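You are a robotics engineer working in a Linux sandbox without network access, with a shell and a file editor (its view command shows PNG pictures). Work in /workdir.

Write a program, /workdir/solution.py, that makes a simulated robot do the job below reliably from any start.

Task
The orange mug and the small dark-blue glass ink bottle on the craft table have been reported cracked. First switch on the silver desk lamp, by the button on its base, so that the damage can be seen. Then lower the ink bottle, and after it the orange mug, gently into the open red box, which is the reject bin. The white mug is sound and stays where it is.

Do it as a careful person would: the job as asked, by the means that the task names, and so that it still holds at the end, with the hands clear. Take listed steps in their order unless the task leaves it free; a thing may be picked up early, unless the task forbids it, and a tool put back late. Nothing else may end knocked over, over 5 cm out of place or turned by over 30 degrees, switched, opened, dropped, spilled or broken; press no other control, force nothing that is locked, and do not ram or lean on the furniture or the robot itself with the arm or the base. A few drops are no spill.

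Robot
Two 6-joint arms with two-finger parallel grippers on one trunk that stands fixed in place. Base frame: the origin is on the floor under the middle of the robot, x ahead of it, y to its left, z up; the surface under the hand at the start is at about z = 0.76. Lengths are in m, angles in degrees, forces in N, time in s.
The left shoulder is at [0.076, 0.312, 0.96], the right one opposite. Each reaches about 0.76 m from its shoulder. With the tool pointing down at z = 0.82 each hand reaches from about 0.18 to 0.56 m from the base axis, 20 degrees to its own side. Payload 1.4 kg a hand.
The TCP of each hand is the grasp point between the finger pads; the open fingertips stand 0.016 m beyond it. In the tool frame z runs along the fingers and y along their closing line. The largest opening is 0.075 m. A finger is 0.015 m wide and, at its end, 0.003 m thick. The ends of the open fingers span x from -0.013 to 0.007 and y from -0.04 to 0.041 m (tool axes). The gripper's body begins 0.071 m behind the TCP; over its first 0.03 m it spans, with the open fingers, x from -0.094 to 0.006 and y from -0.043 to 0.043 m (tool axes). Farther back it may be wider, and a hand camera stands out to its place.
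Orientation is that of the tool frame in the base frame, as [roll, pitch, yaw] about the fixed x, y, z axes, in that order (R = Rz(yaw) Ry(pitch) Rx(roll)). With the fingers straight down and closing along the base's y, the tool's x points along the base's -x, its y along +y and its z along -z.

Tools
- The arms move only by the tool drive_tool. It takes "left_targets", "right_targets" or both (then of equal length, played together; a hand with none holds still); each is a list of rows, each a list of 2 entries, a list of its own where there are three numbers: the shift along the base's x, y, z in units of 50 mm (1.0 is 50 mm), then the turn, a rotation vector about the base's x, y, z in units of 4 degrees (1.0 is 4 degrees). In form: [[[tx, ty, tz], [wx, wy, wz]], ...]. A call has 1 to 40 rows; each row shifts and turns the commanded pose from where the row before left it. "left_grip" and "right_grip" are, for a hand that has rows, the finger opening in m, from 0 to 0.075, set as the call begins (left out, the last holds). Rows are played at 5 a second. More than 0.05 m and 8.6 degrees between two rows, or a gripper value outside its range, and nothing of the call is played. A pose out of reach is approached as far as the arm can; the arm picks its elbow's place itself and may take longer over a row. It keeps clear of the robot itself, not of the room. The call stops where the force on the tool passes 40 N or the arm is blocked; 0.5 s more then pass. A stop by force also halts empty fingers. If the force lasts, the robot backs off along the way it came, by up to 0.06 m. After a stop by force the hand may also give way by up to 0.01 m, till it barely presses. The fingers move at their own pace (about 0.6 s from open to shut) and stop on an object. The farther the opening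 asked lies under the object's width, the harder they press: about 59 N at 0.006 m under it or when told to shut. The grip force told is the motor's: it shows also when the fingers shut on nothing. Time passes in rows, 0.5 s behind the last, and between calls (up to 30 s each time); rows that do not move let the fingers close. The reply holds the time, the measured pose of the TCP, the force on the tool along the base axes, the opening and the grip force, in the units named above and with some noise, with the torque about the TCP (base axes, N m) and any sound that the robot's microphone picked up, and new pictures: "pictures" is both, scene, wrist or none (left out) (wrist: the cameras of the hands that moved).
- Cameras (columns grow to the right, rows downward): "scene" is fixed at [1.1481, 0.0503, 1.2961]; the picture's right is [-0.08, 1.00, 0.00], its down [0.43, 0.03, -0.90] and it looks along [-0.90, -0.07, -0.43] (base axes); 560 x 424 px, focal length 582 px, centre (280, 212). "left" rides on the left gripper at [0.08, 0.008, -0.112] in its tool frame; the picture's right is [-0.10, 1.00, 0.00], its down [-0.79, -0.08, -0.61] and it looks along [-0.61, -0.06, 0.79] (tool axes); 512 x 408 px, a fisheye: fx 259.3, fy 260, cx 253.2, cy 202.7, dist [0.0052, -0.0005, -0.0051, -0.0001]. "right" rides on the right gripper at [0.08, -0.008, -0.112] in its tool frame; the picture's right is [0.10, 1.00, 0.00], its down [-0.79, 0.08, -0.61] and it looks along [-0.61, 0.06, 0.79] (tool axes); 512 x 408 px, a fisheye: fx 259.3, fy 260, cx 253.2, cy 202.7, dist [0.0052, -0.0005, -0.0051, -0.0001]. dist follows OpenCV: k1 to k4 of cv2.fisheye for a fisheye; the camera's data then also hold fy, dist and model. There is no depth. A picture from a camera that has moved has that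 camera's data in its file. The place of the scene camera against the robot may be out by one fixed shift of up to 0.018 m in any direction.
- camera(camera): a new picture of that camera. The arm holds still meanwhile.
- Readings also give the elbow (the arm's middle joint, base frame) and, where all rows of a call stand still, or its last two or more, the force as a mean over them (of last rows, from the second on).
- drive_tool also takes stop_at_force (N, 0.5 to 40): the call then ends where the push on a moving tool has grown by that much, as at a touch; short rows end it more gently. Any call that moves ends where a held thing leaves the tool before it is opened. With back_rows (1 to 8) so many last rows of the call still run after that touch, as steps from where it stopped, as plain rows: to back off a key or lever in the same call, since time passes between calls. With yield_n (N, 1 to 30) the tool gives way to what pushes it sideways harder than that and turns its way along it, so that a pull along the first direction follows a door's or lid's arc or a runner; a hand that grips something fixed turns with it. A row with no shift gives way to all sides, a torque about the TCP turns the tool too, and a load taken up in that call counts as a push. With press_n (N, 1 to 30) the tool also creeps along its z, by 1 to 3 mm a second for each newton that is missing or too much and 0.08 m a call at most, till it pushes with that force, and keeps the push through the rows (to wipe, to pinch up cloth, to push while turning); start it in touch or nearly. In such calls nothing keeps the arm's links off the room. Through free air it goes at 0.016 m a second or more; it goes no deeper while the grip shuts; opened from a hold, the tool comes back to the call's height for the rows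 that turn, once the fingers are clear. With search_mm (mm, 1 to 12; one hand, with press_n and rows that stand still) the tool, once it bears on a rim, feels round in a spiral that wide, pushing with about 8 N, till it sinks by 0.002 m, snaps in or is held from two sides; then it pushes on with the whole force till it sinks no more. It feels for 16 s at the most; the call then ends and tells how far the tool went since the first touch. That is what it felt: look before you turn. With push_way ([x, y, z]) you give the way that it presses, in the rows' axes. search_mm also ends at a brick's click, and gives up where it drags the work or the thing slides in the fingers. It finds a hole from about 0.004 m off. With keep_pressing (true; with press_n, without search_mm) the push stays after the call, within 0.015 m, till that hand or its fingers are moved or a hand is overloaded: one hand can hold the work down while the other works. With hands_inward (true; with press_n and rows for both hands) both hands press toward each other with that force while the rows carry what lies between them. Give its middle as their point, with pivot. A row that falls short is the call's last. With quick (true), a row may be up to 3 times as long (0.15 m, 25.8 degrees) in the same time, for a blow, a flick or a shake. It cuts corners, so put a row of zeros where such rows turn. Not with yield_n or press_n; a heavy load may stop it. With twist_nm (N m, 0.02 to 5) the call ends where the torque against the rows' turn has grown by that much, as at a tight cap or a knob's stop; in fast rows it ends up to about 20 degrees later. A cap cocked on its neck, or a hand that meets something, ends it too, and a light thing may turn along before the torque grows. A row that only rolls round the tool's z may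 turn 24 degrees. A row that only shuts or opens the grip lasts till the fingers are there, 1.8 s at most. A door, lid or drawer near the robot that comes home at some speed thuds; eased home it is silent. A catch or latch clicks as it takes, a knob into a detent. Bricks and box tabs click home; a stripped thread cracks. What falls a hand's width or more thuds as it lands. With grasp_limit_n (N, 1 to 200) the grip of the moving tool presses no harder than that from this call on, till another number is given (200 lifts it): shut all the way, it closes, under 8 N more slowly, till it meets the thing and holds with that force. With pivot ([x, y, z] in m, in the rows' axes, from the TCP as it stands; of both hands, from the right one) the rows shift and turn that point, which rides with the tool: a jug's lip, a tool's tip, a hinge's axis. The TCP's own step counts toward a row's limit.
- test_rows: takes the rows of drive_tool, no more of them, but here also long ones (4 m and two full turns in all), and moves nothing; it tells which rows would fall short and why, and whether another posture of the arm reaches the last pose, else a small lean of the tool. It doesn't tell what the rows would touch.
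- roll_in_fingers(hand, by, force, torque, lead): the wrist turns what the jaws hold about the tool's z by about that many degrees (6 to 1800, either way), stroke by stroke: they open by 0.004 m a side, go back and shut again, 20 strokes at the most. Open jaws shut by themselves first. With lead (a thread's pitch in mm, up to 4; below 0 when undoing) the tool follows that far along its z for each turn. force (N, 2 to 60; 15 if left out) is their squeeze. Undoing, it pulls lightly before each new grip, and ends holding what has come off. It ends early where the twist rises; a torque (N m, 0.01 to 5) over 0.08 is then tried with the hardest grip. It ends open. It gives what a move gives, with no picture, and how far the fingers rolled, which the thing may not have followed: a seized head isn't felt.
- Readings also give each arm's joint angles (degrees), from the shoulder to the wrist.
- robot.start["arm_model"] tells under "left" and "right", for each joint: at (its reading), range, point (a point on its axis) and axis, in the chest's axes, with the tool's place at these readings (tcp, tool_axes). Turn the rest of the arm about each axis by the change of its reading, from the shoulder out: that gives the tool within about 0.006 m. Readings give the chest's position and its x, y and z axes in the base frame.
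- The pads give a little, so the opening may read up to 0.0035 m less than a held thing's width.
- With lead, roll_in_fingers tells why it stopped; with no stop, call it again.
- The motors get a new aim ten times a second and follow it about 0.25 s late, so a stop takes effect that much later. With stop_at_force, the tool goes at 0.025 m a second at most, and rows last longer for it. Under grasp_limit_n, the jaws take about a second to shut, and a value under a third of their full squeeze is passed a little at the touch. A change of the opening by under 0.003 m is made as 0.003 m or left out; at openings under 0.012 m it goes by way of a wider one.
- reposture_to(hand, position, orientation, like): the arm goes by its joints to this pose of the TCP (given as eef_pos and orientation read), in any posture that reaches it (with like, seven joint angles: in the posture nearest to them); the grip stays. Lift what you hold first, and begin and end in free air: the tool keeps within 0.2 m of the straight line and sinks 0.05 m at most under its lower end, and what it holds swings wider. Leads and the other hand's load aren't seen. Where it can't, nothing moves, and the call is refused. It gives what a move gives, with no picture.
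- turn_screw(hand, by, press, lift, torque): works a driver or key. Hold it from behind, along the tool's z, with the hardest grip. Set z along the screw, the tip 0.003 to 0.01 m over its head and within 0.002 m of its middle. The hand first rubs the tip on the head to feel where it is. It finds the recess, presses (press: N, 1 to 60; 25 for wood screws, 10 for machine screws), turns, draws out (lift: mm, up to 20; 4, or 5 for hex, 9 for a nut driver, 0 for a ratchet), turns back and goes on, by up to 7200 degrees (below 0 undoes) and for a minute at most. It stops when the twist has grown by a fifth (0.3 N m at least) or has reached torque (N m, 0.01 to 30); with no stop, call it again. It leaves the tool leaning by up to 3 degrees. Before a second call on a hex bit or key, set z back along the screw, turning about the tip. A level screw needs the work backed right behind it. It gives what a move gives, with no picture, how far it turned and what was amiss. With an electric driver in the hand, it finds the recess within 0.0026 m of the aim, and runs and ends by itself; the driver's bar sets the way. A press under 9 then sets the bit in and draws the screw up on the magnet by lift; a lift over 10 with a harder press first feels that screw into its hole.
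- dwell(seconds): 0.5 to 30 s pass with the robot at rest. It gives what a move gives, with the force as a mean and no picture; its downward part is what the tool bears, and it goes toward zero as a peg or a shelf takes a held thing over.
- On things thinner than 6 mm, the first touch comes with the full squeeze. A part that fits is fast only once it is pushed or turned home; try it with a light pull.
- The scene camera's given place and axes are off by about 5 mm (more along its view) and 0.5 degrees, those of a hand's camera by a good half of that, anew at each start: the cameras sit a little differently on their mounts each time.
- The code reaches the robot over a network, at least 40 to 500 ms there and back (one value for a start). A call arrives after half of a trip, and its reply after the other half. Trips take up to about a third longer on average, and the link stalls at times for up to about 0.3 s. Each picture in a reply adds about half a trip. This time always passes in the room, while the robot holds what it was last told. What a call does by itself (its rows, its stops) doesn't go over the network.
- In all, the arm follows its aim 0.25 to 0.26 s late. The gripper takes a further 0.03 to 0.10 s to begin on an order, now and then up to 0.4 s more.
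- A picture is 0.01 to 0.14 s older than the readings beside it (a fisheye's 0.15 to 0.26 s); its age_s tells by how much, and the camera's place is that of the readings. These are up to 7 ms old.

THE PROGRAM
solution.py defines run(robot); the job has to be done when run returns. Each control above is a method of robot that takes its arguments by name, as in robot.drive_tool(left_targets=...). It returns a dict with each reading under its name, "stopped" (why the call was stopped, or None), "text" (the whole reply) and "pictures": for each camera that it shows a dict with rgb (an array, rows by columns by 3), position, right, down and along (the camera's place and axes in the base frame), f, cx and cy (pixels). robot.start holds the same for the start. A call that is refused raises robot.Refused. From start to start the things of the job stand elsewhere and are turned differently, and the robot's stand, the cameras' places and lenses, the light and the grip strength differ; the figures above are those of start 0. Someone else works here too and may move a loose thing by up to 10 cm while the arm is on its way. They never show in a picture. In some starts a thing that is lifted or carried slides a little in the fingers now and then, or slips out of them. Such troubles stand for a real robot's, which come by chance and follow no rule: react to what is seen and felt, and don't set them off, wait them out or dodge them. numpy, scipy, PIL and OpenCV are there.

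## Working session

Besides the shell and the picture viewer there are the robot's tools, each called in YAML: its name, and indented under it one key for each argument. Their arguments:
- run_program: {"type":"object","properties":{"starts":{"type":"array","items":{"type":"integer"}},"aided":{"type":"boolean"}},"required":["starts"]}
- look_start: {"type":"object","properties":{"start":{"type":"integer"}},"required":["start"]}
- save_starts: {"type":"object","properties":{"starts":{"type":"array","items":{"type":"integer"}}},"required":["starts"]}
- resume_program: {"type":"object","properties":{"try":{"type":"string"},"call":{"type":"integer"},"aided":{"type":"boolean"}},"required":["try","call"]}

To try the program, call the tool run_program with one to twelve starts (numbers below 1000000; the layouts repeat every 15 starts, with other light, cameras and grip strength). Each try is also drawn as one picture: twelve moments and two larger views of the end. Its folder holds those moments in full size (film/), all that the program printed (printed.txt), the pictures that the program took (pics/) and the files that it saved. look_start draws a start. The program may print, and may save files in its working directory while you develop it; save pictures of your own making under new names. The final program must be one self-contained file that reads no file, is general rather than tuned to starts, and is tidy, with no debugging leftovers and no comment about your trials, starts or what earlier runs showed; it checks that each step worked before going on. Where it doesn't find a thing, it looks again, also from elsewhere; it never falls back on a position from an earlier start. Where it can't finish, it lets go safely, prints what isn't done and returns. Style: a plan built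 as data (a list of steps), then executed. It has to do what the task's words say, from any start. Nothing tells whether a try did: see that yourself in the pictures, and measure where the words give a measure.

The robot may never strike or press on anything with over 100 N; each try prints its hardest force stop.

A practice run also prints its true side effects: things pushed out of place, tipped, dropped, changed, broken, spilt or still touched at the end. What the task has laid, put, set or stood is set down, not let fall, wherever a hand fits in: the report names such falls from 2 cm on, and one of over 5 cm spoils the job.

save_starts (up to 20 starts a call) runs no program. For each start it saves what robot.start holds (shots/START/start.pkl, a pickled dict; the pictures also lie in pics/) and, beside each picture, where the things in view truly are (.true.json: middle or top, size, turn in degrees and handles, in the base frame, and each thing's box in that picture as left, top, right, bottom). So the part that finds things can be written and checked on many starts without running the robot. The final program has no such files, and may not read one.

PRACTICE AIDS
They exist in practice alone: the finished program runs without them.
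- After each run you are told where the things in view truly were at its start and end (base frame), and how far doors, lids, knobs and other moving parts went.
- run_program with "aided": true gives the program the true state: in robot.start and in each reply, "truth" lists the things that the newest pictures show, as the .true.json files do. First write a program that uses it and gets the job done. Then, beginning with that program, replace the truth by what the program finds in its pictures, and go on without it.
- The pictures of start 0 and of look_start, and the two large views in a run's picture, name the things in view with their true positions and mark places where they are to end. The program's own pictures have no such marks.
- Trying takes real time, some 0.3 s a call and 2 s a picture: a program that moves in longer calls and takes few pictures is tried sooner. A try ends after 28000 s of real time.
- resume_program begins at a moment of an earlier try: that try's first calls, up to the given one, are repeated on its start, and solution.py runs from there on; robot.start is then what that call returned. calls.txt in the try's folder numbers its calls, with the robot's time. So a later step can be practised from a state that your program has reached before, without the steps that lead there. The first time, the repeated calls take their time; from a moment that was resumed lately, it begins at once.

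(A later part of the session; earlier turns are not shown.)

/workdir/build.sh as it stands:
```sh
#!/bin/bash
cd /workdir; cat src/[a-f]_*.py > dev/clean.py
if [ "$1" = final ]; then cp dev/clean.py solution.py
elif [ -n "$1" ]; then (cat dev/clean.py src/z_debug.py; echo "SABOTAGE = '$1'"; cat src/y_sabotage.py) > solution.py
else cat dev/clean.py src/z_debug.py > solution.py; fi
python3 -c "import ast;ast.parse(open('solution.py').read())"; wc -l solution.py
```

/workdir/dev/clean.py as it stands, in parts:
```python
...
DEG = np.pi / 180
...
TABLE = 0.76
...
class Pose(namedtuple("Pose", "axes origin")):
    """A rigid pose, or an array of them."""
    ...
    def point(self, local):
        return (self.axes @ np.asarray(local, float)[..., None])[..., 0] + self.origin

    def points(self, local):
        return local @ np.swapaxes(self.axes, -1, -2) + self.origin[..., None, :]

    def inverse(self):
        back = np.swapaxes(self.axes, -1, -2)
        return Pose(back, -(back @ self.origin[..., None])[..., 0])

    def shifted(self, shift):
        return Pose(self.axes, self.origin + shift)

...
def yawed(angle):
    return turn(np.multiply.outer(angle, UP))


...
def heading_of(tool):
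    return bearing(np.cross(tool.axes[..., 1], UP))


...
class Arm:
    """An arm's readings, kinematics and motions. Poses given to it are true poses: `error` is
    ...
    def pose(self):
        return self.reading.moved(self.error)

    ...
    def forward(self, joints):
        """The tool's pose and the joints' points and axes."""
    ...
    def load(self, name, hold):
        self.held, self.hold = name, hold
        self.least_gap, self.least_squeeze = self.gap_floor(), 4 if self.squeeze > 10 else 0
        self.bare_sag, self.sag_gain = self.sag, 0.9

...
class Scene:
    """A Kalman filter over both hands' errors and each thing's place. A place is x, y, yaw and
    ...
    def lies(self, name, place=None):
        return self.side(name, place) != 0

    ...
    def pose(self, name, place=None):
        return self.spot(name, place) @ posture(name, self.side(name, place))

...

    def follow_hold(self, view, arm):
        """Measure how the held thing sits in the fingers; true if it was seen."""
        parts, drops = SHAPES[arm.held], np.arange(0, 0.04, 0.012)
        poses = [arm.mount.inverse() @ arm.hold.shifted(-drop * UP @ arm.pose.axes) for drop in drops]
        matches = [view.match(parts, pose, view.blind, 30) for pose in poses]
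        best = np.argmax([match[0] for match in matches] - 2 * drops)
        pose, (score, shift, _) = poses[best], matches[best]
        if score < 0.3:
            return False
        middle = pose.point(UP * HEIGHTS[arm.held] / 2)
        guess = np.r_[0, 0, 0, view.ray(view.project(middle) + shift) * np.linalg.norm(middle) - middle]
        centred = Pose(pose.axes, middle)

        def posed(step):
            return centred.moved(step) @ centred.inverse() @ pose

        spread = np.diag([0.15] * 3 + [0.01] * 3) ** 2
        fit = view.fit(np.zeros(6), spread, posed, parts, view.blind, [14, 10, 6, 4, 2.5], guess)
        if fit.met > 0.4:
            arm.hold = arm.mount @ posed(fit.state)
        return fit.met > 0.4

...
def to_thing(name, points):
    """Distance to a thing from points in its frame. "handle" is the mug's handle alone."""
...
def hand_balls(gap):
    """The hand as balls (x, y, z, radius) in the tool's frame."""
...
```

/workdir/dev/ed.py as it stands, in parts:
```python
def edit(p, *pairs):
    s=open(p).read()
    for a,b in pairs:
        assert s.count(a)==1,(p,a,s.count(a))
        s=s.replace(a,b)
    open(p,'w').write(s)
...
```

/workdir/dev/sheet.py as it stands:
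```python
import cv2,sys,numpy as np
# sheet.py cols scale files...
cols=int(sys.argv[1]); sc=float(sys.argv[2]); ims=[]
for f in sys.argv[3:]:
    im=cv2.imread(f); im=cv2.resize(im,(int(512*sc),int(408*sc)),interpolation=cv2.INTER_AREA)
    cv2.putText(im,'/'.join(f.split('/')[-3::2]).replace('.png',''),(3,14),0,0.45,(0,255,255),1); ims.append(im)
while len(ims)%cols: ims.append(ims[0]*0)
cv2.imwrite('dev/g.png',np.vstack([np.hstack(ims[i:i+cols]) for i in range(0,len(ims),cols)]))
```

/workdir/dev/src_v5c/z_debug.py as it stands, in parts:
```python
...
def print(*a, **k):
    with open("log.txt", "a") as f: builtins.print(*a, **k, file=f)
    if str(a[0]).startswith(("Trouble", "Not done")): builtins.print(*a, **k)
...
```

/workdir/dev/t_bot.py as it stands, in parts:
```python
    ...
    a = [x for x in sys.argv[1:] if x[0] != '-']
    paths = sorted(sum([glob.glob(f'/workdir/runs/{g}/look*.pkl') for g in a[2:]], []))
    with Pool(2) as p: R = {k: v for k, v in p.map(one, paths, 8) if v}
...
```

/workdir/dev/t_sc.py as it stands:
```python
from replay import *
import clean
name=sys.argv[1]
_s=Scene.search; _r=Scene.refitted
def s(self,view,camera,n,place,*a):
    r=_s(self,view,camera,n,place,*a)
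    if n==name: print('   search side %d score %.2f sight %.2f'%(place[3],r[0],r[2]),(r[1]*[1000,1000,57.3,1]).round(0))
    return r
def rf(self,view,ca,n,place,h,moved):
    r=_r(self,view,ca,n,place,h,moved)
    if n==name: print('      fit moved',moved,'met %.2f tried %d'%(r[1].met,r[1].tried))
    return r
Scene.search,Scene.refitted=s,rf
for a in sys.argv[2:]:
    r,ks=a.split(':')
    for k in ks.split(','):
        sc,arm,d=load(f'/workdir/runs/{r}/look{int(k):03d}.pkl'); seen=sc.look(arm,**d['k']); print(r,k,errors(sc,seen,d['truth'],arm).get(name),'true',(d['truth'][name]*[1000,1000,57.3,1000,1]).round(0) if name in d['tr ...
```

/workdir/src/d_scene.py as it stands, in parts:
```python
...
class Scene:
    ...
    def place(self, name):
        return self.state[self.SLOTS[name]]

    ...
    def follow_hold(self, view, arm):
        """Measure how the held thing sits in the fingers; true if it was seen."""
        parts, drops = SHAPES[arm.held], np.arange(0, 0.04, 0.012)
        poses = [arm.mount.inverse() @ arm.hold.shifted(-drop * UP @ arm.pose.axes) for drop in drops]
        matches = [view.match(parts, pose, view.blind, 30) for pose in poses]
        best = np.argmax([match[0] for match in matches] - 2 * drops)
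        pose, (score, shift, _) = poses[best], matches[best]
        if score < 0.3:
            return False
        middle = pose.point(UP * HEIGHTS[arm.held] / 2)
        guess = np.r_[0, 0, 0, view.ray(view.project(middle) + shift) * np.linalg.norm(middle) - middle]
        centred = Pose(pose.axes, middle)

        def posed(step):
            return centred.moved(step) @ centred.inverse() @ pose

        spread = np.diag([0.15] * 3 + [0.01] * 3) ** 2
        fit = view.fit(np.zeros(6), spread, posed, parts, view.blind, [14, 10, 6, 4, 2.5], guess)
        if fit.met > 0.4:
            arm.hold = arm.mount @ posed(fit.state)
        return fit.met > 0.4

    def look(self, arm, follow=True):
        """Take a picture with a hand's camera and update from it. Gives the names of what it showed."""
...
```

```bash
cd /workdir/dev && OMP_NUM_THREADS=1 python3 replay.py 024_start320:41,45 034_start357:43,45,49 034_start356:70 | cut -c1-200; OMP_NUM_THREADS=1 python3 t_sc.py bottle 024_start320:45 034_start357:45,49 034_start356:70 034_start346:44 034_start349:42| cut -c1-150
```

```text
024_start320 41 {'box': (1, 8, -1), 'mug': (3, 5, 0)}
024_start320 45 {'box': (3, 7, 0), 'mug': (4, 7, 0)}
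034_start357 43 {'box': (9, -5, 1)}
034_start357 45 {'box': (9, -5, 1), 'mug': (8, -3, 1)}
034_start357 49 {'box': (8, -5, 0), 'mug': (8, -4, 1)}
034_start356 70 {}
   search side 0 score 0.57 sight 0.91 [202. -66.   4.   0.]
   search side 3 score 0.00 sight 0.14 [ 221. -177.    4.    3.]
024_start320 45 None true [244. -72. -85. 752.  90.]
034_start357 45 None true [472.  79. -64. 751.  91.]
034_start357 49 None true [472.  79. -64. 751.  91.]
   search side 3 score 0.58 sight 0.84 [434. -47. -88.   3.]
      fit moved True met 0.15 tried 97
   search side 3 score 0.59 sight 0.75 [417.   6. 122.   3.]
   search side 3 score 0.46 sight 0.63 [ 418. -128. -133.    3.]
   search side 3 score 0.54 sight 0.74 [ 430.  -51. -103.    3.]
034_start356 70 None true [416. -36. -46. 751.  90.]
034_start346 44 None true [403.  26. -94. 751.  91.]
034_start349 42 None true [460.  72. -77. 751.  91.]
```

View /workdir/dev/g.png

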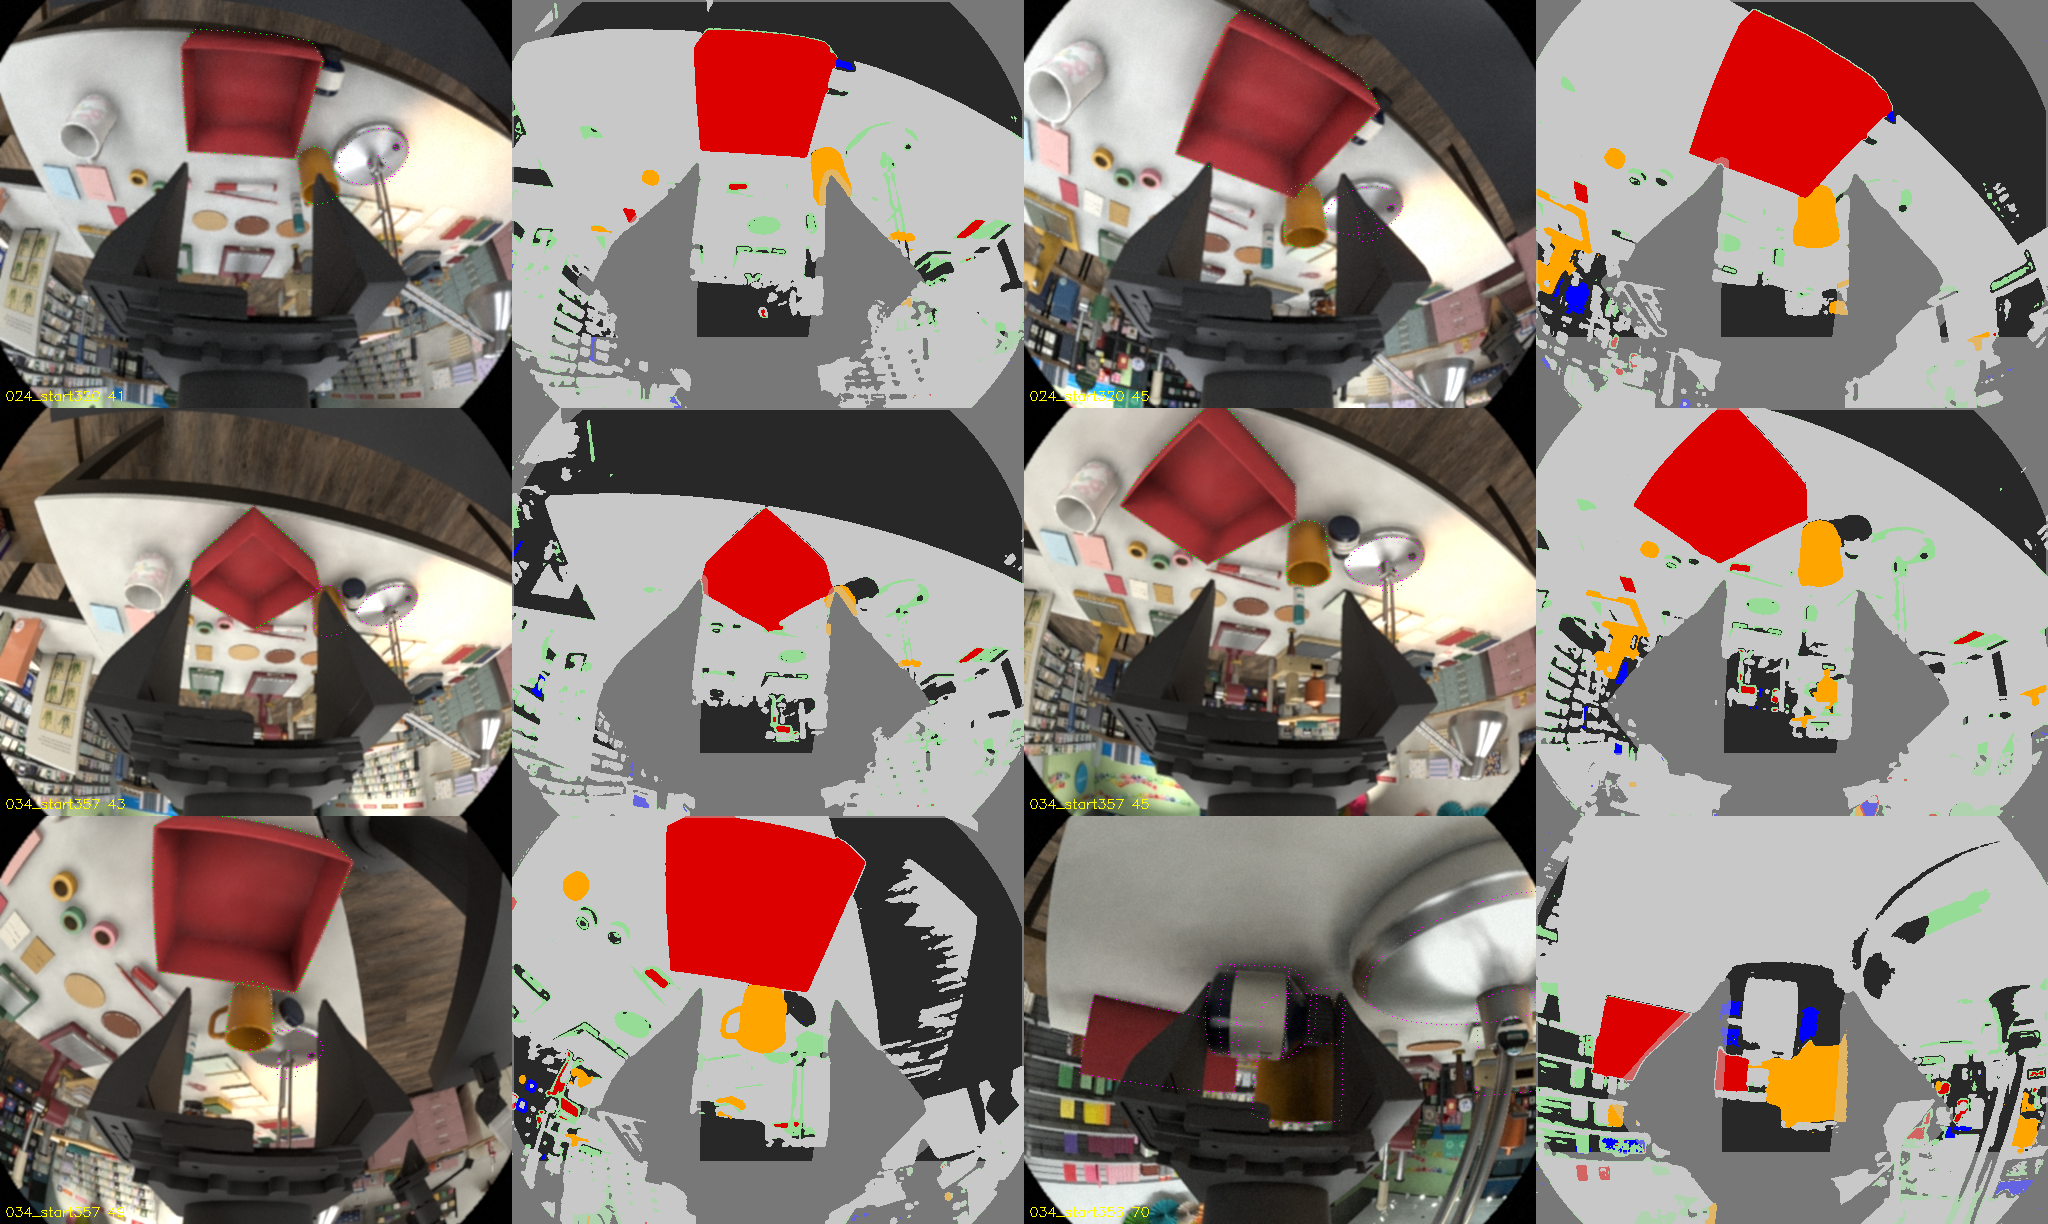

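```bash
cd /workdir/dev && cat > t_hold.py <<'E'
from replay import *
import clean, inspect, textwrap
src=textwrap.dedent(inspect.getsource(Scene.follow_hold))
def variant(rot):
    ns=dict(vars(clean)); exec(src.replace('[0.15] * 3','[%g] * 3'%rot),ns); return ns['follow_hold']
V={r:variant(r) for r in (0.15,0.04,0.015,0.005)}
E={r:[] for r in V}
for run in sorted(glob.glob('/workdir/runs/034_*')):
    holds=None; rows={r:[] for r in V}; T=[]
    for path in sorted(glob.glob(run+'/look*.pkl')):
        sc,arm,d=load(path)
        if arm.held!='bottle' or not sc.lies('bottle'): holds=None; continue
        if d['k'].get('follow') is False: continue
        if holds is None: holds={r:arm.hold for r in V}
        view,reading=arm.view(); P=d['truth']['bottle']; T.append(P[4])
        for r in V:
            arm.hold=holds[r]; ok=V[r](sc,view,arm); holds[r]=arm.hold; p=arm.pose@arm.hold
            t=np.arccos(p.axes[2,2])/DEG; rows[r].append(f"{t-P[4]:.0f}{'' if ok else '?'}"); E[r].append((t-P[4],1000*(p.point([0,0,.034])[2]-P[3]-.034),ok))
    print(run[-3:],*[','.join(v[:9]) for v in rows.values()],sep=' | ')
for r in V: A=np.array(E[r]); print(r,'tilt rms %.1f max %.0f  z rms %.1f ok %.2f'%(np.sqrt((A[:,0]**2).mean()),abs(A[:,0]).max(),np.sqrt((A[:,1]**2).mean()),A[:,2].mean()))
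E
OMP_NUM_THREADS=1 python3 t_hold.py; grep -n "Trouble\|TRULYMOVED lamp\|plan" ../runs/034_start357/log.txt | sed -n '8,60p' | cut -c1-120 | awk '/Trouble|lamp/{print prev; print} {prev=$0}'; grep -o "^#[0-9]*.*TRULYMOVED lamp[^d]*deg" ../runs/034_start3{46,56,57}/log.txt | sed 's/LOOK.*TRULYMOVED lamp/ lamp/' | cut -c1-120
```

```text
345 | 1,3,12,4,1,6,3,8,12 | 0,0,2,2,2,1,2,1,2 | -0,-1,0,1,1,-0,1,1,0 | -0,-1,-0,0,0,-1,0,-0,-1
346 | 5,5,6,6 | 3,3,4,5 | -0,-3,-3,-3 | -1,-4,-5,-5
347 | 5,5,5 | 2,2,4 | -0,-1,1 | -0,-2,0
348 | 4,3,4 | 1,2,3 | -0,-1,-0 | -1,-2,-2
349 | 2,5,4 | -0,2,2 | -1,0,-0 | -1,-0,-1
350 | 4,1,-2,-1 | 0,-1,-1,-1 | -1,-2,-1,-2 | -1,-2,-1,-3
351 | 4,5,5 | 2,4,4 | -1,-0,0 | -1,-1,-1
352 | 4,5,5 | 1,1,2 | -1,-4,-4 | -1,-5,-5
354 | 3,3,-5,-6 | 1,0,-0,-2 | -0,-1,0,1 | -1,-2,-0,0
355 | 3,-7,1,-5,2,3,4 | -0,-1,-0,0,1,1,2 | -1,-1,-1,-1,-0,-1,0 | -1,-1,-1,-1,-1,-1,-0
356 | -1,-7,-6,-6? | -1,-2,-4,-4? | -1,-1,-1,-1 | -1,-1,-0,-0
357 | 3,4,4,4,5,7 | 1,4,4,4,5,6 | -0,3,3,3,4,5 | -1,2,2,1,2,3
0.15 tilt rms 5.3 max 16  z rms 4.1 ok 0.98
0.04 tilt rms 2.5 max 6  z rms 4.1 ok 0.98
0.015 tilt rms 1.6 max 5  z rms 5.1 ok 1.00
0.005 tilt rms 1.9 max 5  z rms 5.6 ok 1.00
39:      plan [0.42  0.054 0.791] heading 6 lean 30 room 21 0.0s
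52:Trouble (lower the ink bottle into the red box): the bottle slipped out of the fingers
83:      plan [0.503 0.083 0.789] heading 25 lean 38 room -13 0.0s
84:Trouble (lower the ink bottle into the red box): there is no room for the hand at the bottle
111:      plan [0.501 0.085 0.789] heading 26 lean 38 room -12 0.0s
112:Trouble (lower the ink bottle into the red box): there is no room for the hand at the bottle
137:      plan [0.501 0.086 0.789] heading 27 lean 40 room -12 0.0s
138:Trouble (lower the ink bottle into the red box): there is no room for the hand at the bottle
160:      plan [0.499 0.086 0.789] heading 27 lean 40 room -10 0.0s
168:Trouble (lower the ink bottle into the red box): the bottle has moved
../runs/034_start346/log.txt:#52    lamp [ 3. -0.] -358deg
../runs/034_start346/log.txt:#57    lamp [ 4. -0.] 3deg
../runs/034_start346/log.txt:#63    lamp [ 3. -0.] 3deg
../runs/034_start356/log.txt:#76    lamp [ 2. -1.] 3deg
../runs/034_start357/log.txt:#61    lamp [ 3. -0.] 2deg
../runs/034_start357/log.txt:#103    lamp [ 9. -2.] 6deg
```

```bash
cd /workdir && python3 - <<'E'
import sys; sys.path.insert(0,'dev')
from ed import *
edit('src/d_scene.py',
('''        spread = np.diag([0.15] * 3 + [0.01] * 3) ** 2
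''','''        tilt = 0.025 if self.lies(arm.held) else 0.15  # from the hand, a lying thing's tilt hardly shows
        spread = np.diag([tilt] * 3 + [0.01] * 3) ** 2
'''))
E
awk '/^#4[4-9] |^#5[0-9] |^#6[0-3] |plan/' runs/034_start346/log.txt | sed -n '/^#44/,/^#63/p' | sed 's/ q3.*//; s/ err \[[^]]*\] \[[^]]*\]//' | cut -c1-190
```

```text
#44   LOOK r box(10,-5,0) TRULYMOVED mug [3. 1.] 0deg TRULYMOVED bottle [33. 16.] -4deg 0.1s
#45 t=72.4 r move<travel<look_from at [ 0.331 -0.08   1.029] off [ 0.8 -0.1 -1.4] 0.3deg gap 0.0745 sq 0.1 F [-2.6, -2.7, -1.5]
#46   LOOK r bottle(7,-5,-0)TILT91.0LIES[410.  21.  -4.] box(10,-5,1) mug(6,-4,0) 0.3s
      plan [0.393 0.022 0.785] heading -4 lean 14 room 11 0.0s
      plan [0.409 0.014 0.79 ] heading 86 lean 30 room -1 0.0s
      plan [0.433 0.019 0.789] heading -4 lean 38 room 8 0.0s
      plan [0.393 0.022 0.785] heading -4 lean 14 room 11 0.0s
#47 t=75.3 r move<travel<look_from at [ 0.365 -0.004  0.887] off [0.1 1.2 1.8] 0.4deg gap 0.0745 sq 0.0 F [-1.5, -2.9, 0.1]
#48   LOOK r bottle(6,-5,-0)TILT91.0LIES[409.  21.  -4.] box(10,-5,1) mug(6,-3,0) 0.8s
      plan [0.393 0.022 0.785] heading -4 lean 14 room 11 0.0s
      plan [0.409 0.014 0.79 ] heading 86 lean 30 room -0 0.0s
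      plan [0.432 0.02  0.789] heading -4 lean 38 room 9 0.0s
      plan [0.393 0.022 0.785] heading -4 lean 14 room 11 0.0s
#49 t=77.7 r move<travel<home_in at [ 0.364 -0.005  0.884] off [-0.   0.7 -0.6] 0.4deg gap 0.0655 sq 0.1 F [-1.1, -1.0, -0.8]
#50   LOOK r bottle(6,-5,-0)TILT91.0LIES[409.  21.  -4.] box(11,-6,1) mug(6,-3,0) 1.1s
      plan [0.393 0.023 0.785] heading -4 lean 14 room 11 0.0s
#51 t=81.3 r move<settle<home_in at [0.392 0.022 0.842] off [-1.  -0.1  2.1] 0.2deg gap 0.0655 sq 0.0 F [-4.2, -5.1, 0.4]
#52   LOOK r bottle(7,-4,0)TILT91.0LIES[410.  22.  -4.] box(10,-6,1) mug(6,-3,0) TRULYMOVED lamp [ 3. -0.] -358deg 0.6s
      plan [0.393 0.023 0.785] heading -4 lean 14 room 11 0.0s
#53 t=83.7 r move<descend<_descend at [0.392 0.021 0.829] off [ 0.2 -0.7  2. ] 0.4deg gap 0.0655 sq 0.0 F [-1.9, -0.8, 1.4]
#54 t=85.3 r move<descend<_descend at [0.391 0.021 0.811] off [-0.9 -1.5 -1.6] 0.1deg gap 0.0655 sq 0.0 F [0.0, -2.1, 2.1]
#55 t=86.9 r move<descend<_descend at [0.391 0.021 0.798] off [-1.1 -1.2 -1.3] 0.2deg gap 0.0655 sq 0.0 F [-0.6, -0.4, 2.0]
#56 t=88.5 r move<descend<_descend at [0.392 0.022 0.784] off [-1.2 -1.1 -0.7] 0.2deg gap 0.0655 sq 0.0 F [-0.1, -0.6, 1.1]
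#57   LOOK r bottle(7,-4,-0)TILT91.0LIES[410.  22.  -4.] box(10,-6,1) TRULYMOVED lamp [ 4. -0.] 3deg 1.2s
#58 t=92.7 r grip<_g<take at [0.391 0.02  0.782]  gap 0.0499 sq 18.0 F [-0.7, -0.9, 1.4]
#59 t=94.5 r move<rise<_rise at [0.387 0.016 0.793] off [-4.2 -4.2 -8.9] 1.6deg gap 0.0499 sq 18.1 F [0.0, 0.5, -3.7]
#60 t=96.3 r move<rise<_rise at [0.384 0.014 0.818] off [-2.4 -2.2 -3.5] 0.8deg gap 0.0499 sq 18.0 F [-0.1, -0.5, -3.7]
#61 t=98.1 r move<rise<_rise at [0.382 0.012 0.841] off [-1.9 -1.9 -0.3] 0.8deg gap 0.0499 sq 18.0 F [0.8, 0.5, -3.4]
#62 t=100.5 r move<rise<_rise at [0.382 0.012 0.895] off [ 0.2 -0.1  2.6] 0.2deg gap 0.0499 sq 18.4 F [1.2, 0.4, -3.0]
#63   LOOK r HELD bottle [-31.  -1.  42.] tilt 99/93.0 in tool [ 15.  -0. -13.] box(10,-6,1) TRULYMOVED lamp [ 3. -0.] 3deg 0.2s
```

```bash
cd /workdir && python3 - <<'E'
import pickle,glob,numpy as np
for s in (346,356,357,351):
    last=None; out=[]
    for p in sorted(glob.glob(f'runs/034_start{s}/look*.pkl')):
        P=pickle.load(open(p,'rb'))['truth']
        if 'lamp' not in P: continue
        v=(round(P['lamp'][0]*1000),round(P['lamp'][1]*1000),round(np.degrees(P['lamp'][2])%360))
        if v!=last: out.append(f"{int(p[-7:-4])}:{v}")
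        last=v
    print(s,*out)
E
grep -n "SABOT" -A1 runs/034_start3{46,56,57}/log.txt | grep -o "start3.*t=[0-9.]*"; grep "^#\(4[0-9]\|5[0-9]\|6[0-9]\|7[0-6]\) t" runs/034_start356/log.txt | sed 's/ off.*gap/ gap/; s/ q3.*//' | cut -c1-130 | tail -18; grep plan runs/034_start356/log.txt | sed -n '22,24p'; python3 dev/sheet.py 3 0.9 $(ls runs/034_start346/film/*.png | sed -n '5,7p'); ls runs/034_start346/film | head -20 | tr '\n' ' '; tail -3 dev/sheet.py
```

```text
346 4:(449, 148, 146) 52:(452, 148, 148) 57:(456, 147, 151) 63:(460, 147, 154)
356 4:(450, 97, 147) 53:(452, 97, 148) 76:(454, 95, 151) 78:(454, 93, 152)
357 5:(500, 197, 147) 61:(503, 197, 149) 77:(505, 196, 150) 81:(504, 196, 149) 89:(505, 196, 150) 91:(503, 197, 149) 95:(505, 196, 150) 103:(513, 195, 156) 110:(514, 195, 156) 123:(516, 195, 157)
351 4:(500, 97, 147) 52:(502, 97, 148) 62:(503, 97, 148)
start346/log.txt-50-#39 t=60.0
start356/log.txt-51-#40 t=61.8
start357/log.txt-48-#37 t=56.8
#54 t=88.8 r move<settle<home_in at [ 0.406 -0.026  0.839] gap 0.0745 sq 0.1 F [-2.2, -4.3, 0.9]
#56 t=92.2 r move<settle<home_in at [ 0.409 -0.032  0.833] gap 0.0745 sq 0.1 F [3.4, 4.5, 0.0]
#57 t=93.5 r move<settle<home_in at [ 0.409 -0.032  0.834] gap 0.0745 sq 0.1 F [2.7, 5.2, -1.2]
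#58 t=95.0 r move<settle<home_in at [ 0.41  -0.032  0.838] gap 0.0745 sq 0.1 F [1.1, 1.6, -1.8]
#60 t=97.8 r move<descend<_descend at [ 0.411 -0.028  0.83 ] gap 0.0745 sq 0.2 F [-0.6, 0.2, 2.0]
#61 t=99.5 r move<descend<_descend at [ 0.408 -0.028  0.817] gap 0.0745 sq 0.1 F [-2.6, -1.5, 2.0]
#62 t=101.1 r move<descend<_descend at [ 0.408 -0.026  0.806] gap 0.0745 sq 0.2 F [-3.4, -1.5, 3.0]
#63 t=102.7 r move<descend<_descend at [ 0.41  -0.023  0.795] gap 0.0745 sq 0.2 F [-1.9, 1.8, 3.7]
#64 t=104.1 r move<settle<take at [ 0.408 -0.024  0.794] gap 0.0745 sq 0.0 F [-3.3, 0.1, 3.9]
#65 t=105.5 r move<settle<take at [ 0.409 -0.025  0.793] gap 0.0745 sq 0.0 F [-4.1, 0.9, 3.5]
#66 t=106.9 r move<settle<take at [ 0.408 -0.024  0.791] gap 0.0745 sq 0.0 F [-4.2, 0.3, 2.7]
#68 t=109.2 r move<settle<take at [ 0.408 -0.022  0.786] gap 0.0745 sq 0.1 F [-3.5, -3.2, 1.3]
#69 t=110.6 r move<settle<take at [ 0.409 -0.021  0.787] gap 0.0745 sq 0.0 F [-1.9, 0.1, 0.1]
#71 t=118.1 r grip<_g<take at [ 0.409 -0.021  0.787]  gap 0.0711 sq 17.5 F [-0.8, -0.1, -1.4]
#72 t=119.9 r move<rise<_rise at [ 0.405 -0.026  0.796] gap 0.0711 sq 16.9 F [-1.0, 0.2, -3.8]
#73 t=121.9 r move<rise<_rise at [ 0.405 -0.027  0.824] gap 0.0711 sq 16.2 F [-1.1, 0.6, -3.6]
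#74 t=123.7 r move<rise<_rise at [ 0.406 -0.027  0.846] gap 0.0711 sq 17.2 F [-1.6, 0.1, -3.8]
#75 t=126.1 r move<rise<_rise at [ 0.4   -0.033  0.892] gap 0.0711 sq 17.1 F [-0.4, 0.2, -5.0]
      plan [ 0.466 -0.271  0.792] heading 5 lean 36 room 13 1.0s
      plan [ 0.465 -0.279  0.797] heading -4 lean 34 room 11 1.0s
      plan [ 0.463 -0.274  0.794] heading -4 lean 37 room 12 1.0s
00_0s.png 01_19s.png 02_32s.png 03_48s.png 04_65s.png 05_84s.png 06_98s.png 07_118s.png 08_136s.png 09_163s.png 10_172s.png 11_184s.png     cv2.putText(im,'/'.join(f.split('/')[-3::2]).replace('.png',''),(3,14),0,0.45,(0,255,255),1); ims.append(im)
while len(ims)%cols: ims.append(ims[0]*0)
cv2.imwrite('dev/g.png',np.vstack([np.hstack(ims[i:i+cols]) for i in range(0,len(ims),cols)]))
```

```bash
cd /workdir && python3 - <<'E'
import cv2,numpy as np
ims=[cv2.imread(f) for f in ('runs/034_start346/film/05_84s.png','runs/034_start346/film/06_98s.png')]
print(ims[0].shape)
cv2.imwrite('dev/g.png',np.hstack([cv2.resize(i,None,fx=1.5,fy=1.5) for i in ims]))
E
```

```text
(400, 640, 3)
```

View /workdir/dev/g.png

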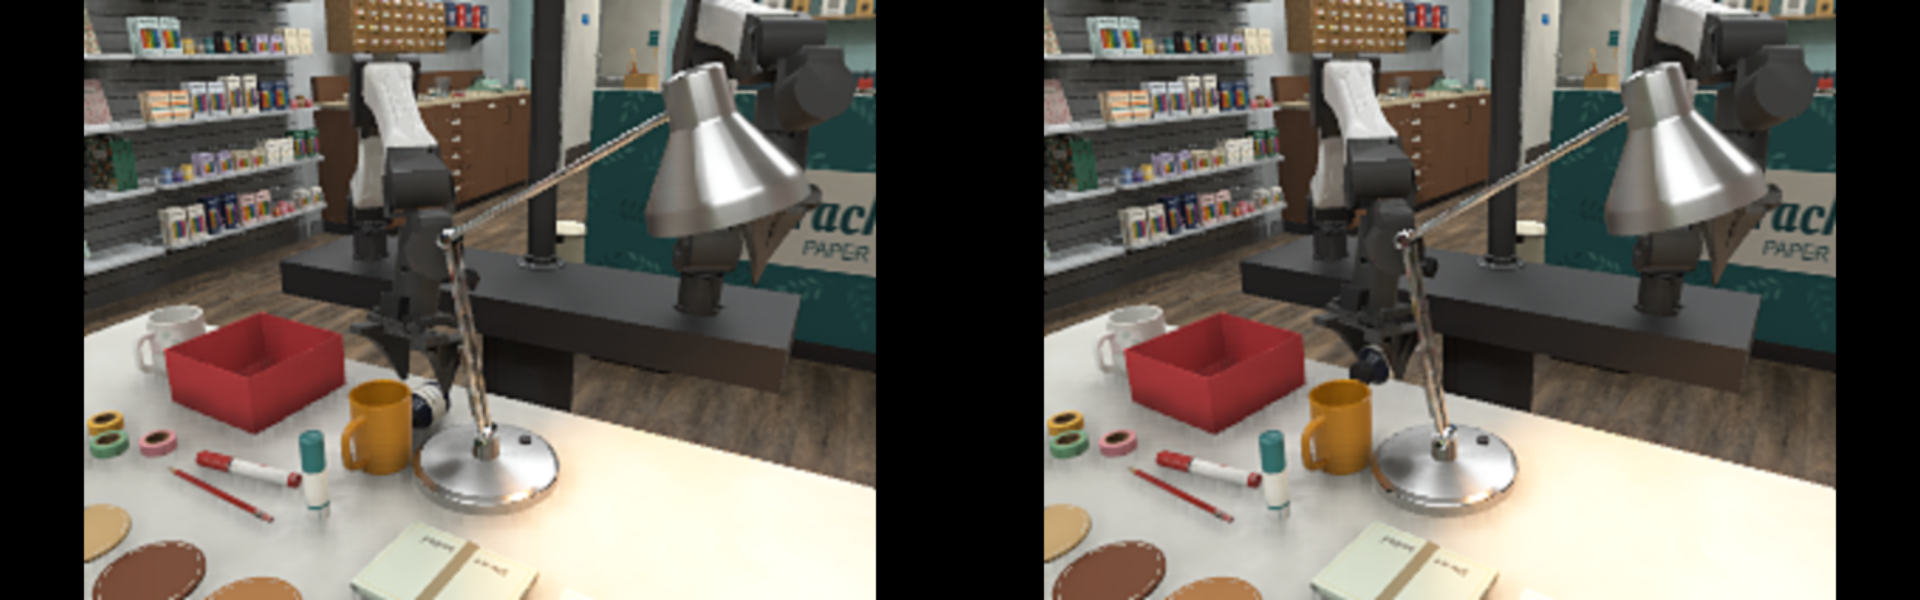

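```bash
cd /workdir && ./build.sh final >/dev/null; cd dev && cat > t_lamp.py <<'E'
from replay import *
for a in sys.argv[1:]:
    r,ks=a.split(':')
    for k in ks.split(','):
        sc,arm,d=load(f'/workdir/runs/{r}/look{int(k):03d}.pkl'); sc.look(arm,**d['k']); P=d['truth']
        off=np.r_[sc.place('mug')[:2]-P['mug'][:2],0]
        lamp=Pose(yawed(P['lamp'][2]),np.r_[P['lamp'][:2],TABLE]); tool=arm.pose.shifted(-off)
        H=hand_balls(arm.gap); pts=tool.points(H[:,:3]); loc=lamp.inverse().points(pts)
        dl=to_thing('lamp',loc)-H[:,3]; db=to_thing('lamp base',loc)-H[:,3]; i=dl.argmin()
        links=arm.forward(arm.joints)[1]+arm.error[3:]-off
        print(r[-3:],k,'rod %.0f ball'%(dl[i]*1000),H[i].round(3),'z %.3f'%pts[i,2],'base %.0f'%(db.min()*1000),'lamp belief off',((sc.place('lamp')[:3]-P['lamp'][:3]-off)*[1000,1000,57.3]).round(0),'links',(1000*to_thing('lamp',lamp.inverse().points(links[2:]))).round(0))
E
OMP_NUM_THREADS=1 python3 t_lamp.py 034_start346:48,50,52,57,63 034_start356:51,53,55,59,67,70 034_start357:59,61,77,95,103 034_start351:50,52,57 034_start349:48,50,55 2>&1 | cut -c1-200; ls ../runs/034_start346/pics | grep scene | tr '\n' ' '
```

```text
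346 48 rod 39 ball [-0.08   0.05  -0.085  0.016] z 0.987 base 99 lamp belief off [-2.  3.  1.] links [398. 151.  79. 113.]
346 50 rod 38 ball [-0.08   0.05  -0.085  0.016] z 0.986 base 101 lamp belief off [-2.  3.  1.] links [397. 150.  79. 113.]
346 52 rod 13 ball [-0.08   0.05  -0.085  0.016] z 0.942 base 45 lamp belief off [ -5.   3. 359.] links [351. 100.  44.  84.]
346 57 rod 23 ball [-0.08   0.05  -0.085  0.016] z 0.886 base 15 lamp belief off [ -9.   3. 356.] links [340.  99.  57.  97.]
346 63 rod 14 ball [-0.08   0.05  -0.085  0.016] z 0.992 base 104 lamp belief off [-13.   4. 353.] links [366. 134.  58.  89.]
356 51 rod 52 ball [-0.044  0.05  -0.085  0.016] z 0.976 base 94 lamp belief off [ 0.  2. -0.] links [380. 132.  75. 111.]
356 53 rod 21 ball [-0.044  0.05  -0.085  0.016] z 0.934 base 41 lamp belief off [ -1.   2. 359.] links [331.  84.  43.  78.]
356 55 rod 8 ball [-0.008  0.05  -0.085  0.016] z 0.911 base 41 lamp belief off [ -1.   2. 359.] links [295.  53.  28.  62.]
356 59 rod 20 ball [-0.008  0.05  -0.085  0.016] z 0.908 base 39 lamp belief off [ -1.   2. 359.] links [318.  71.  38.  73.]
356 67 rod 22 ball [-0.044  0.05  -0.085  0.016] z 0.885 base 3 lamp belief off [ -1.   2. 359.] links [302.  70.  41.  77.]
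356 70 rod 18 ball [-0.044  0.05  -0.085  0.016] z 0.881 base 0 lamp belief off [ -1.   2. 359.] links [293.  63.  36.  71.]
Traceback (most recent call last):
  File "/workdir/dev/t_lamp.py", line 5, in <module>
    sc,arm,d=load(f'/workdir/runs/{r}/look{int(k):03d}.pkl'); sc.look(arm,**d['k']); P=d['truth']
             ~~~~^^^^^^^^^^^^^^^^^^^^^^^^^^^^^^^^^^^^^^^^^^^
  File "/workdir/dev/replay.py", line 9, in load
    d = pickle.load(open(path, 'rb')); run = os.path.dirname(path)
                    ~~~~^^^^^^^^^^^^
FileNotFoundError: [Errno 2] No such file or directory: '/workdir/runs/034_start357/look059.pkl'
000_scene.json 000_scene.png 096_scene.json 096_scene.png 098_scene.json 098_scene.png 131_scene.json 131_scene.png 133_scene.json 133_scene.png 
```

```bash
cd /workdir/dev && cat > t_lamp2.py <<'E'
from replay import *
rows=[]
for run in sorted(glob.glob('/workdir/runs/0[1-3]*')):
    prev=None; seq=[]
    for p in sorted(glob.glob(run+'/look*.pkl')):
        d=pickle.load(open(p,'rb')); P=d['truth']
        if 'lamp' not in P or 'mug' not in P or d['arm']['side']!='right' or len(d['scene']['state'])!=28: continue
        arm=Arm.__new__(Arm); arm.__dict__.update({a: Pose(*b) if isinstance(b, tuple) and len(b) == 2 else b for a, b in d['arm'].items()})
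        st=d['scene']['state']
        if 'lamp' not in d['scene']['known']: continue
        lamp=Pose(yawed(st[26]),np.r_[st[24:26],TABLE]); tool=arm.pose
        H=hand_balls(arm.gap); loc=lamp.inverse().points(tool.points(H[:,:3])); dl=to_thing('lamp',loc)-H[:,3]; i=dl.argmin()
        links=arm.forward(arm.joints)[1]+arm.error[3:]; L=to_thing('lamp',lamp.inverse().points(links[3:]))
        mv=0 if prev is None else np.linalg.norm(P['lamp'][:2]-prev)*1000; prev=P['lamp'][:2]
        seq.append((dl[i]*1000,mv,int(p[-7:-4]),H[i,:3],L*1000,heading_of(tool)/DEG,np.arccos(-tool.axes[2,2])/DEG))
    if seq:
        s=min(seq,key=lambda s:s[0]); tot=sum(x[1] for x in seq)
        if s[0]<32 or tot>1.2: rows.append((s[0],f"{run[-12:]} room {s[0]:.0f} moved {tot:.0f} at {s[2]} ball {s[3].round(3)} links {s[4].round(0)} h{s[5]:.0f} l{s[6]:.0f}"))
for r in sorted(rows): print(r[1])
E
OMP_NUM_THREADS=1 python3 t_lamp2.py
```

```text
034_start357 room -15 moved 21 at 61 ball [-0.096  0.05  -0.07 ] links [122.  47.  69.] h24 l40
029_start306 room -12 moved 0 at 82 ball [-0.08   0.05  -0.085] links [122.  68.  65.] h37 l35
016_start303 room -7 moved 0 at 31 ball [-0.112  0.    -0.166] links [131.  66. 102.] h52 l11
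022_start321 room -5 moved 0 at 113 ball [-0.096  0.061 -0.056] links [156.  93.  87.] h41 l34
034_start351 room -1 moved 3 at 62 ball [-0.08   0.05  -0.085] links [100.  30.  63.] h2 l8
034_start350 room 0 moved 0 at 50 ball [-0.096  0.059 -0.056] links [147.  83. 104.] h6 l30
031_start302 room 2 moved 0 at 128 ball [-0.096  0.065 -0.07 ] links [121.  72.  95.] h-22 l18
034_start355 room 3 moved 0 at 51 ball [-0.096  0.059 -0.056] links [138.  76. 100.] h10 l30
034_start347 room 3 moved 0 at 52 ball [-0.096  0.059 -0.056] links [139.  72.  99.] h14 l26
024_start321 room 7 moved 0 at 93 ball [-0.08   0.05  -0.085] links [129.  57.  74.] h17 l23
034_start352 room 7 moved 0 at 63 ball [-0.08   0.05  -0.085] links [156.  75.  95.] h-2 l21
019_start312 room 9 moved 0 at 25 ball [-0.096  0.    -0.056] links [144.  61.  74.] h44 l22
034_start348 room 9 moved 0 at 50 ball [-0.096  0.049 -0.056] links [159.  86. 106.] h31 l38
016_start304 room 10 moved 0 at 26 ball [-0.112  0.    -0.166] links [136.  72. 107.] h36 l14
016_start301 room 10 moved 3 at 28 ball [-0.112  0.    -0.166] links [133.  69. 105.] h36 l14
034_start356 room 10 moved 7 at 55 ball [-0.008  0.05  -0.085] links [54. 29. 64.] h-57 l38
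019_start309 room 12 moved 0 at 25 ball [-0.096  0.    -0.056] links [157.  74.  84.] h45 l23
034_start346 room 12 moved 11 at 63 ball [-0.08   0.05  -0.085] links [126.  48.  80.] h-3 l12
016_start305 room 16 moved 0 at 27 ball [-0.096 -0.063 -0.056] links [134.  70. 107.] h86 l10
024_start320 room 17 moved 0 at 30 ball [-0.096 -0.063 -0.056] links [133.  70. 107.] h86 l10
030_start306 room 17 moved 0 at 35 ball [-0.096 -0.065 -0.07 ] links [92. 43. 87.] h94 l2
026_start305 room 17 moved 0 at 115 ball [-0.08   0.05  -0.085] links [181. 124. 106.] h40 l18
026_start301 room 17 moved 0 at 109 ball [-0.08   0.05  -0.085] links [169. 110.  98.] h40 l17
024_start312 room 18 moved 0 at 58 ball [-0.096  0.046 -0.056] links [150.  83.  98.] h45 l24
034_start349 room 18 moved 0 at 50 ball [-0.096  0.059 -0.056] links [158.  89. 116.] h16 l30
032_start340 room 19 moved 0 at 11 ball [-0.112  0.    -0.166] links [152.  83. 115.] h42 l18
029_start303 room 19 moved 0 at 29 ball [-0.112  0.    -0.166] links [161.  92. 122.] h52 l18
026_start302 room 19 moved 0 at 52 ball [-0.112  0.    -0.166] links [132.  71. 108.] h16 l10
032_start333 room 20 moved 0 at 10 ball [-0.112  0.    -0.166] links [161.  92. 123.] h51 l18
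016_start302 room 20 moved 6 at 75 ball [-0.08   0.05  -0.085] links [176. 119. 112.] h35 l21
024_start316 room 20 moved 0 at 27 ball [-0.112  0.    -0.166] links [148.  80. 113.] h36 l18
029_start307 room 20 moved 0 at 27 ball [-0.112  0.    -0.166] links [155.  87. 117.] h35 l18
025_start303 room 20 moved 0 at 31 ball [-0.112  0.    -0.166] links [161.  92. 122.] h52 l18
021_start313 room 20 moved 0 at 40 ball [-0.096  0.063 -0.056] links [152.  87. 116.] h6 l22
022_start317 room 20 moved 0 at 27 ball [-0.096  0.063 -0.056] links [140.  75. 110.] h16 l14
026_start306 room 21 moved 0 at 96 ball [-0.044  0.    -0.18 ] links [71. 55. 85.] h-41 l44
034_start354 room 21 moved 0 at 81 ball [-0.08   0.05  -0.085] links [169. 110. 102.] h41 l20
026_start307 room 21 moved 0 at 27 ball [-0.112  0.    -0.166] links [156.  88. 118.] h34 l18
022_start318 room 21 moved 0 at 28 ball [-0.112  0.    -0.166] links [164.  94. 124.] h52 l19
023_start311 room 21 moved 0 at 83 ball [-0.08   0.05  -0.085] links [186. 120. 110.] h48 l17
031_start307 room 22 moved 0 at 28 ball [-0.112  0.    -0.166] links [155.  88. 119.] h34 l18
032_start332 room 22 moved 0 at 10 ball [-0.096  0.065 -0.07 ] links [130.  72. 109.] h16 l10
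023_start325 room 22 moved 0 at 32 ball [-0.112  0.    -0.166] links [150.  82. 115.] h36 l18
022_start322 room 22 moved 0 at 27 ball [-0.112  0.    -0.166] links [156.  89. 119.] h35 l18
025_start301 room 22 moved 0 at 30 ball [-0.112  0.    -0.166] links [147.  80. 113.] h36 l18
025_start302 room 22 moved 0 at 29 ball [-0.096  0.063 -0.056] links [141.  78. 113.] h16 l14
028_start310 room 22 moved 0 at 35 ball [-0.096  0.065 -0.07 ] links [140.  76. 110.] h26 l18
023_start203 room 22 moved 0 at 33 ball [-0.112  0.    -0.166] links [139.  73. 108.] h82 l15
022_start320 room 22 moved 0 at 31 ball [-0.096 -0.063 -0.056] links [145.  80. 114.] h86 l14
021_start315 room 22 moved 0 at 44 ball [-0.112  0.    -0.166] links [135.  77. 112.] h50 l15
026_start303 room 22 moved 0 at 26 ball [-0.112  0.    -0.166] links [164.  94. 124.] h52 l18
029_start302 room 22 moved 0 at 28 ball [-0.096  0.063 -0.056] links [143.  79. 114.] h16 l14
021_start314 room 23 moved 0 at 67 ball [-0.08   0.05  -0.085] links [161. 107.  96.] h35 l20
028_start312 room 23 moved 0 at 68 ball [-0.096  0.046 -0.056] links [151.  85. 100.] h44 l24
031_start306 room 23 moved 0 at 26 ball [-0.112  0.    -0.166] links [137.  74. 107.] h34 l18
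026_start304 room 23 moved 0 at 27 ball [-0.112  0.    -0.166] links [152.  85. 118.] h36 l18
021_start309 room 23 moved 0 at 34 ball [-0.112  0.    -0.166] links [131.  77. 110.] h40 l10
027_start303 room 23 moved 0 at 49 ball [-0.08   0.05  -0.085] links [168.  88. 110.] h-4 l29
024_start319 room 23 moved 0 at 31 ball [-0.112  0.    -0.166] links [152.  85. 118.] h36 l18
032_start337 room 23 moved 0 at 10 ball [-0.112  0.    -0.166] links [157.  90. 120.] h34 l19
023_start326 room 23 moved 0 at 41 ball [-0.08   0.05  -0.085] links [155.  77. 102.] h0 l17
028_start309 room 24 moved 0 at 36 ball [-0.112  0.    -0.166] links [131.  77. 109.] h40 l10
022_start319 room 24 moved 0 at 27 ball [-0.112  0.    -0.166] links [153.  86. 118.] h36 l18
023_start323 room 24 moved 0 at 31 ball [-0.112  0.    -0.166] links [138.  74. 110.] h86 l14
032_start330 room 25 moved 0 at 11 ball [-0.112  0.    -0.166] links [138.  73. 108.] h26 l18
027_start301 room 25 moved 0 at 38 ball [-0.112  0.    -0.166] links [143.  81. 116.] h40 l15
021_start311 room 26 moved 0 at 26 ball [-0.096 -0.    -0.056] links [163.  81.  93.] h39 l22
021_start316 room 27 moved 0 at 60 ball [-0.08   0.05  -0.085] links [169. 110. 103.] h35 l20
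019_start311 room 27 moved 0 at 27 ball [-0.096 -0.    -0.056] links [162.  80.  93.] h40 l22
023_start208 room 27 moved 0 at 40 ball [-0.08   0.05  -0.085] links [147.  74. 105.] h-4 l9
027_start306 room 28 moved 0 at 45 ball [-0.08   0.05  -0.085] links [143.  87. 100.] h29 l9
019_start306 room 29 moved 0 at 33 ball [-0.096  0.063 -0.056] links [117.  82. 105.] h29 l10
032_start341 room 29 moved 0 at 8 ball [-0.096  0.065 -0.07 ] links [125.  67. 105.] h-0 l14
019_start310 room 29 moved 0 at 73 ball [-0.08   0.05  -0.085] links [188. 131. 119.] h40 l22
023_start324 room 29 moved 0 at 65 ball [-0.08   0.05  -0.085] links [164. 107. 104.] h35 l19
031_start309 room 29 moved 0 at 56 ball [-0.08   0.05  -0.085] links [174. 114. 108.] h35 l20
019_start307 room 30 moved 0 at 72 ball [-0.08   0.05  -0.085] links [194. 138. 124.] h35 l35
016_start300 room 31 moved 0 at 27 ball [-0.08   0.05  -0.085] links [117.  58.  99.] h-4 l14
032_start339 room 31 moved 0 at 10 ball [-0.112  0.    -0.166] links [166.  95. 124.] h46 l22
032_start336 room 31 moved 0 at 8 ball [-0.112  0.    -0.166] links [148.  80. 112.] h34 l22
023_start300 room 31 moved 0 at 33 ball [-0.08   0.05  -0.085] links [118.  60. 101.] h-4 l14
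026_start300 room 32 moved 0 at 27 ball [-0.08   0.05  -0.085] links [119.  61. 101.] h-4 l14
032_start334 room 32 moved 0 at 10 ball [-0.112  0.    -0.166] links [167.  96. 125.] h46 l22
024_start315 room 32 moved 0 at 27 ball [-0.08   0.05  -0.085] links [118.  59. 100.] h-4 l14
```

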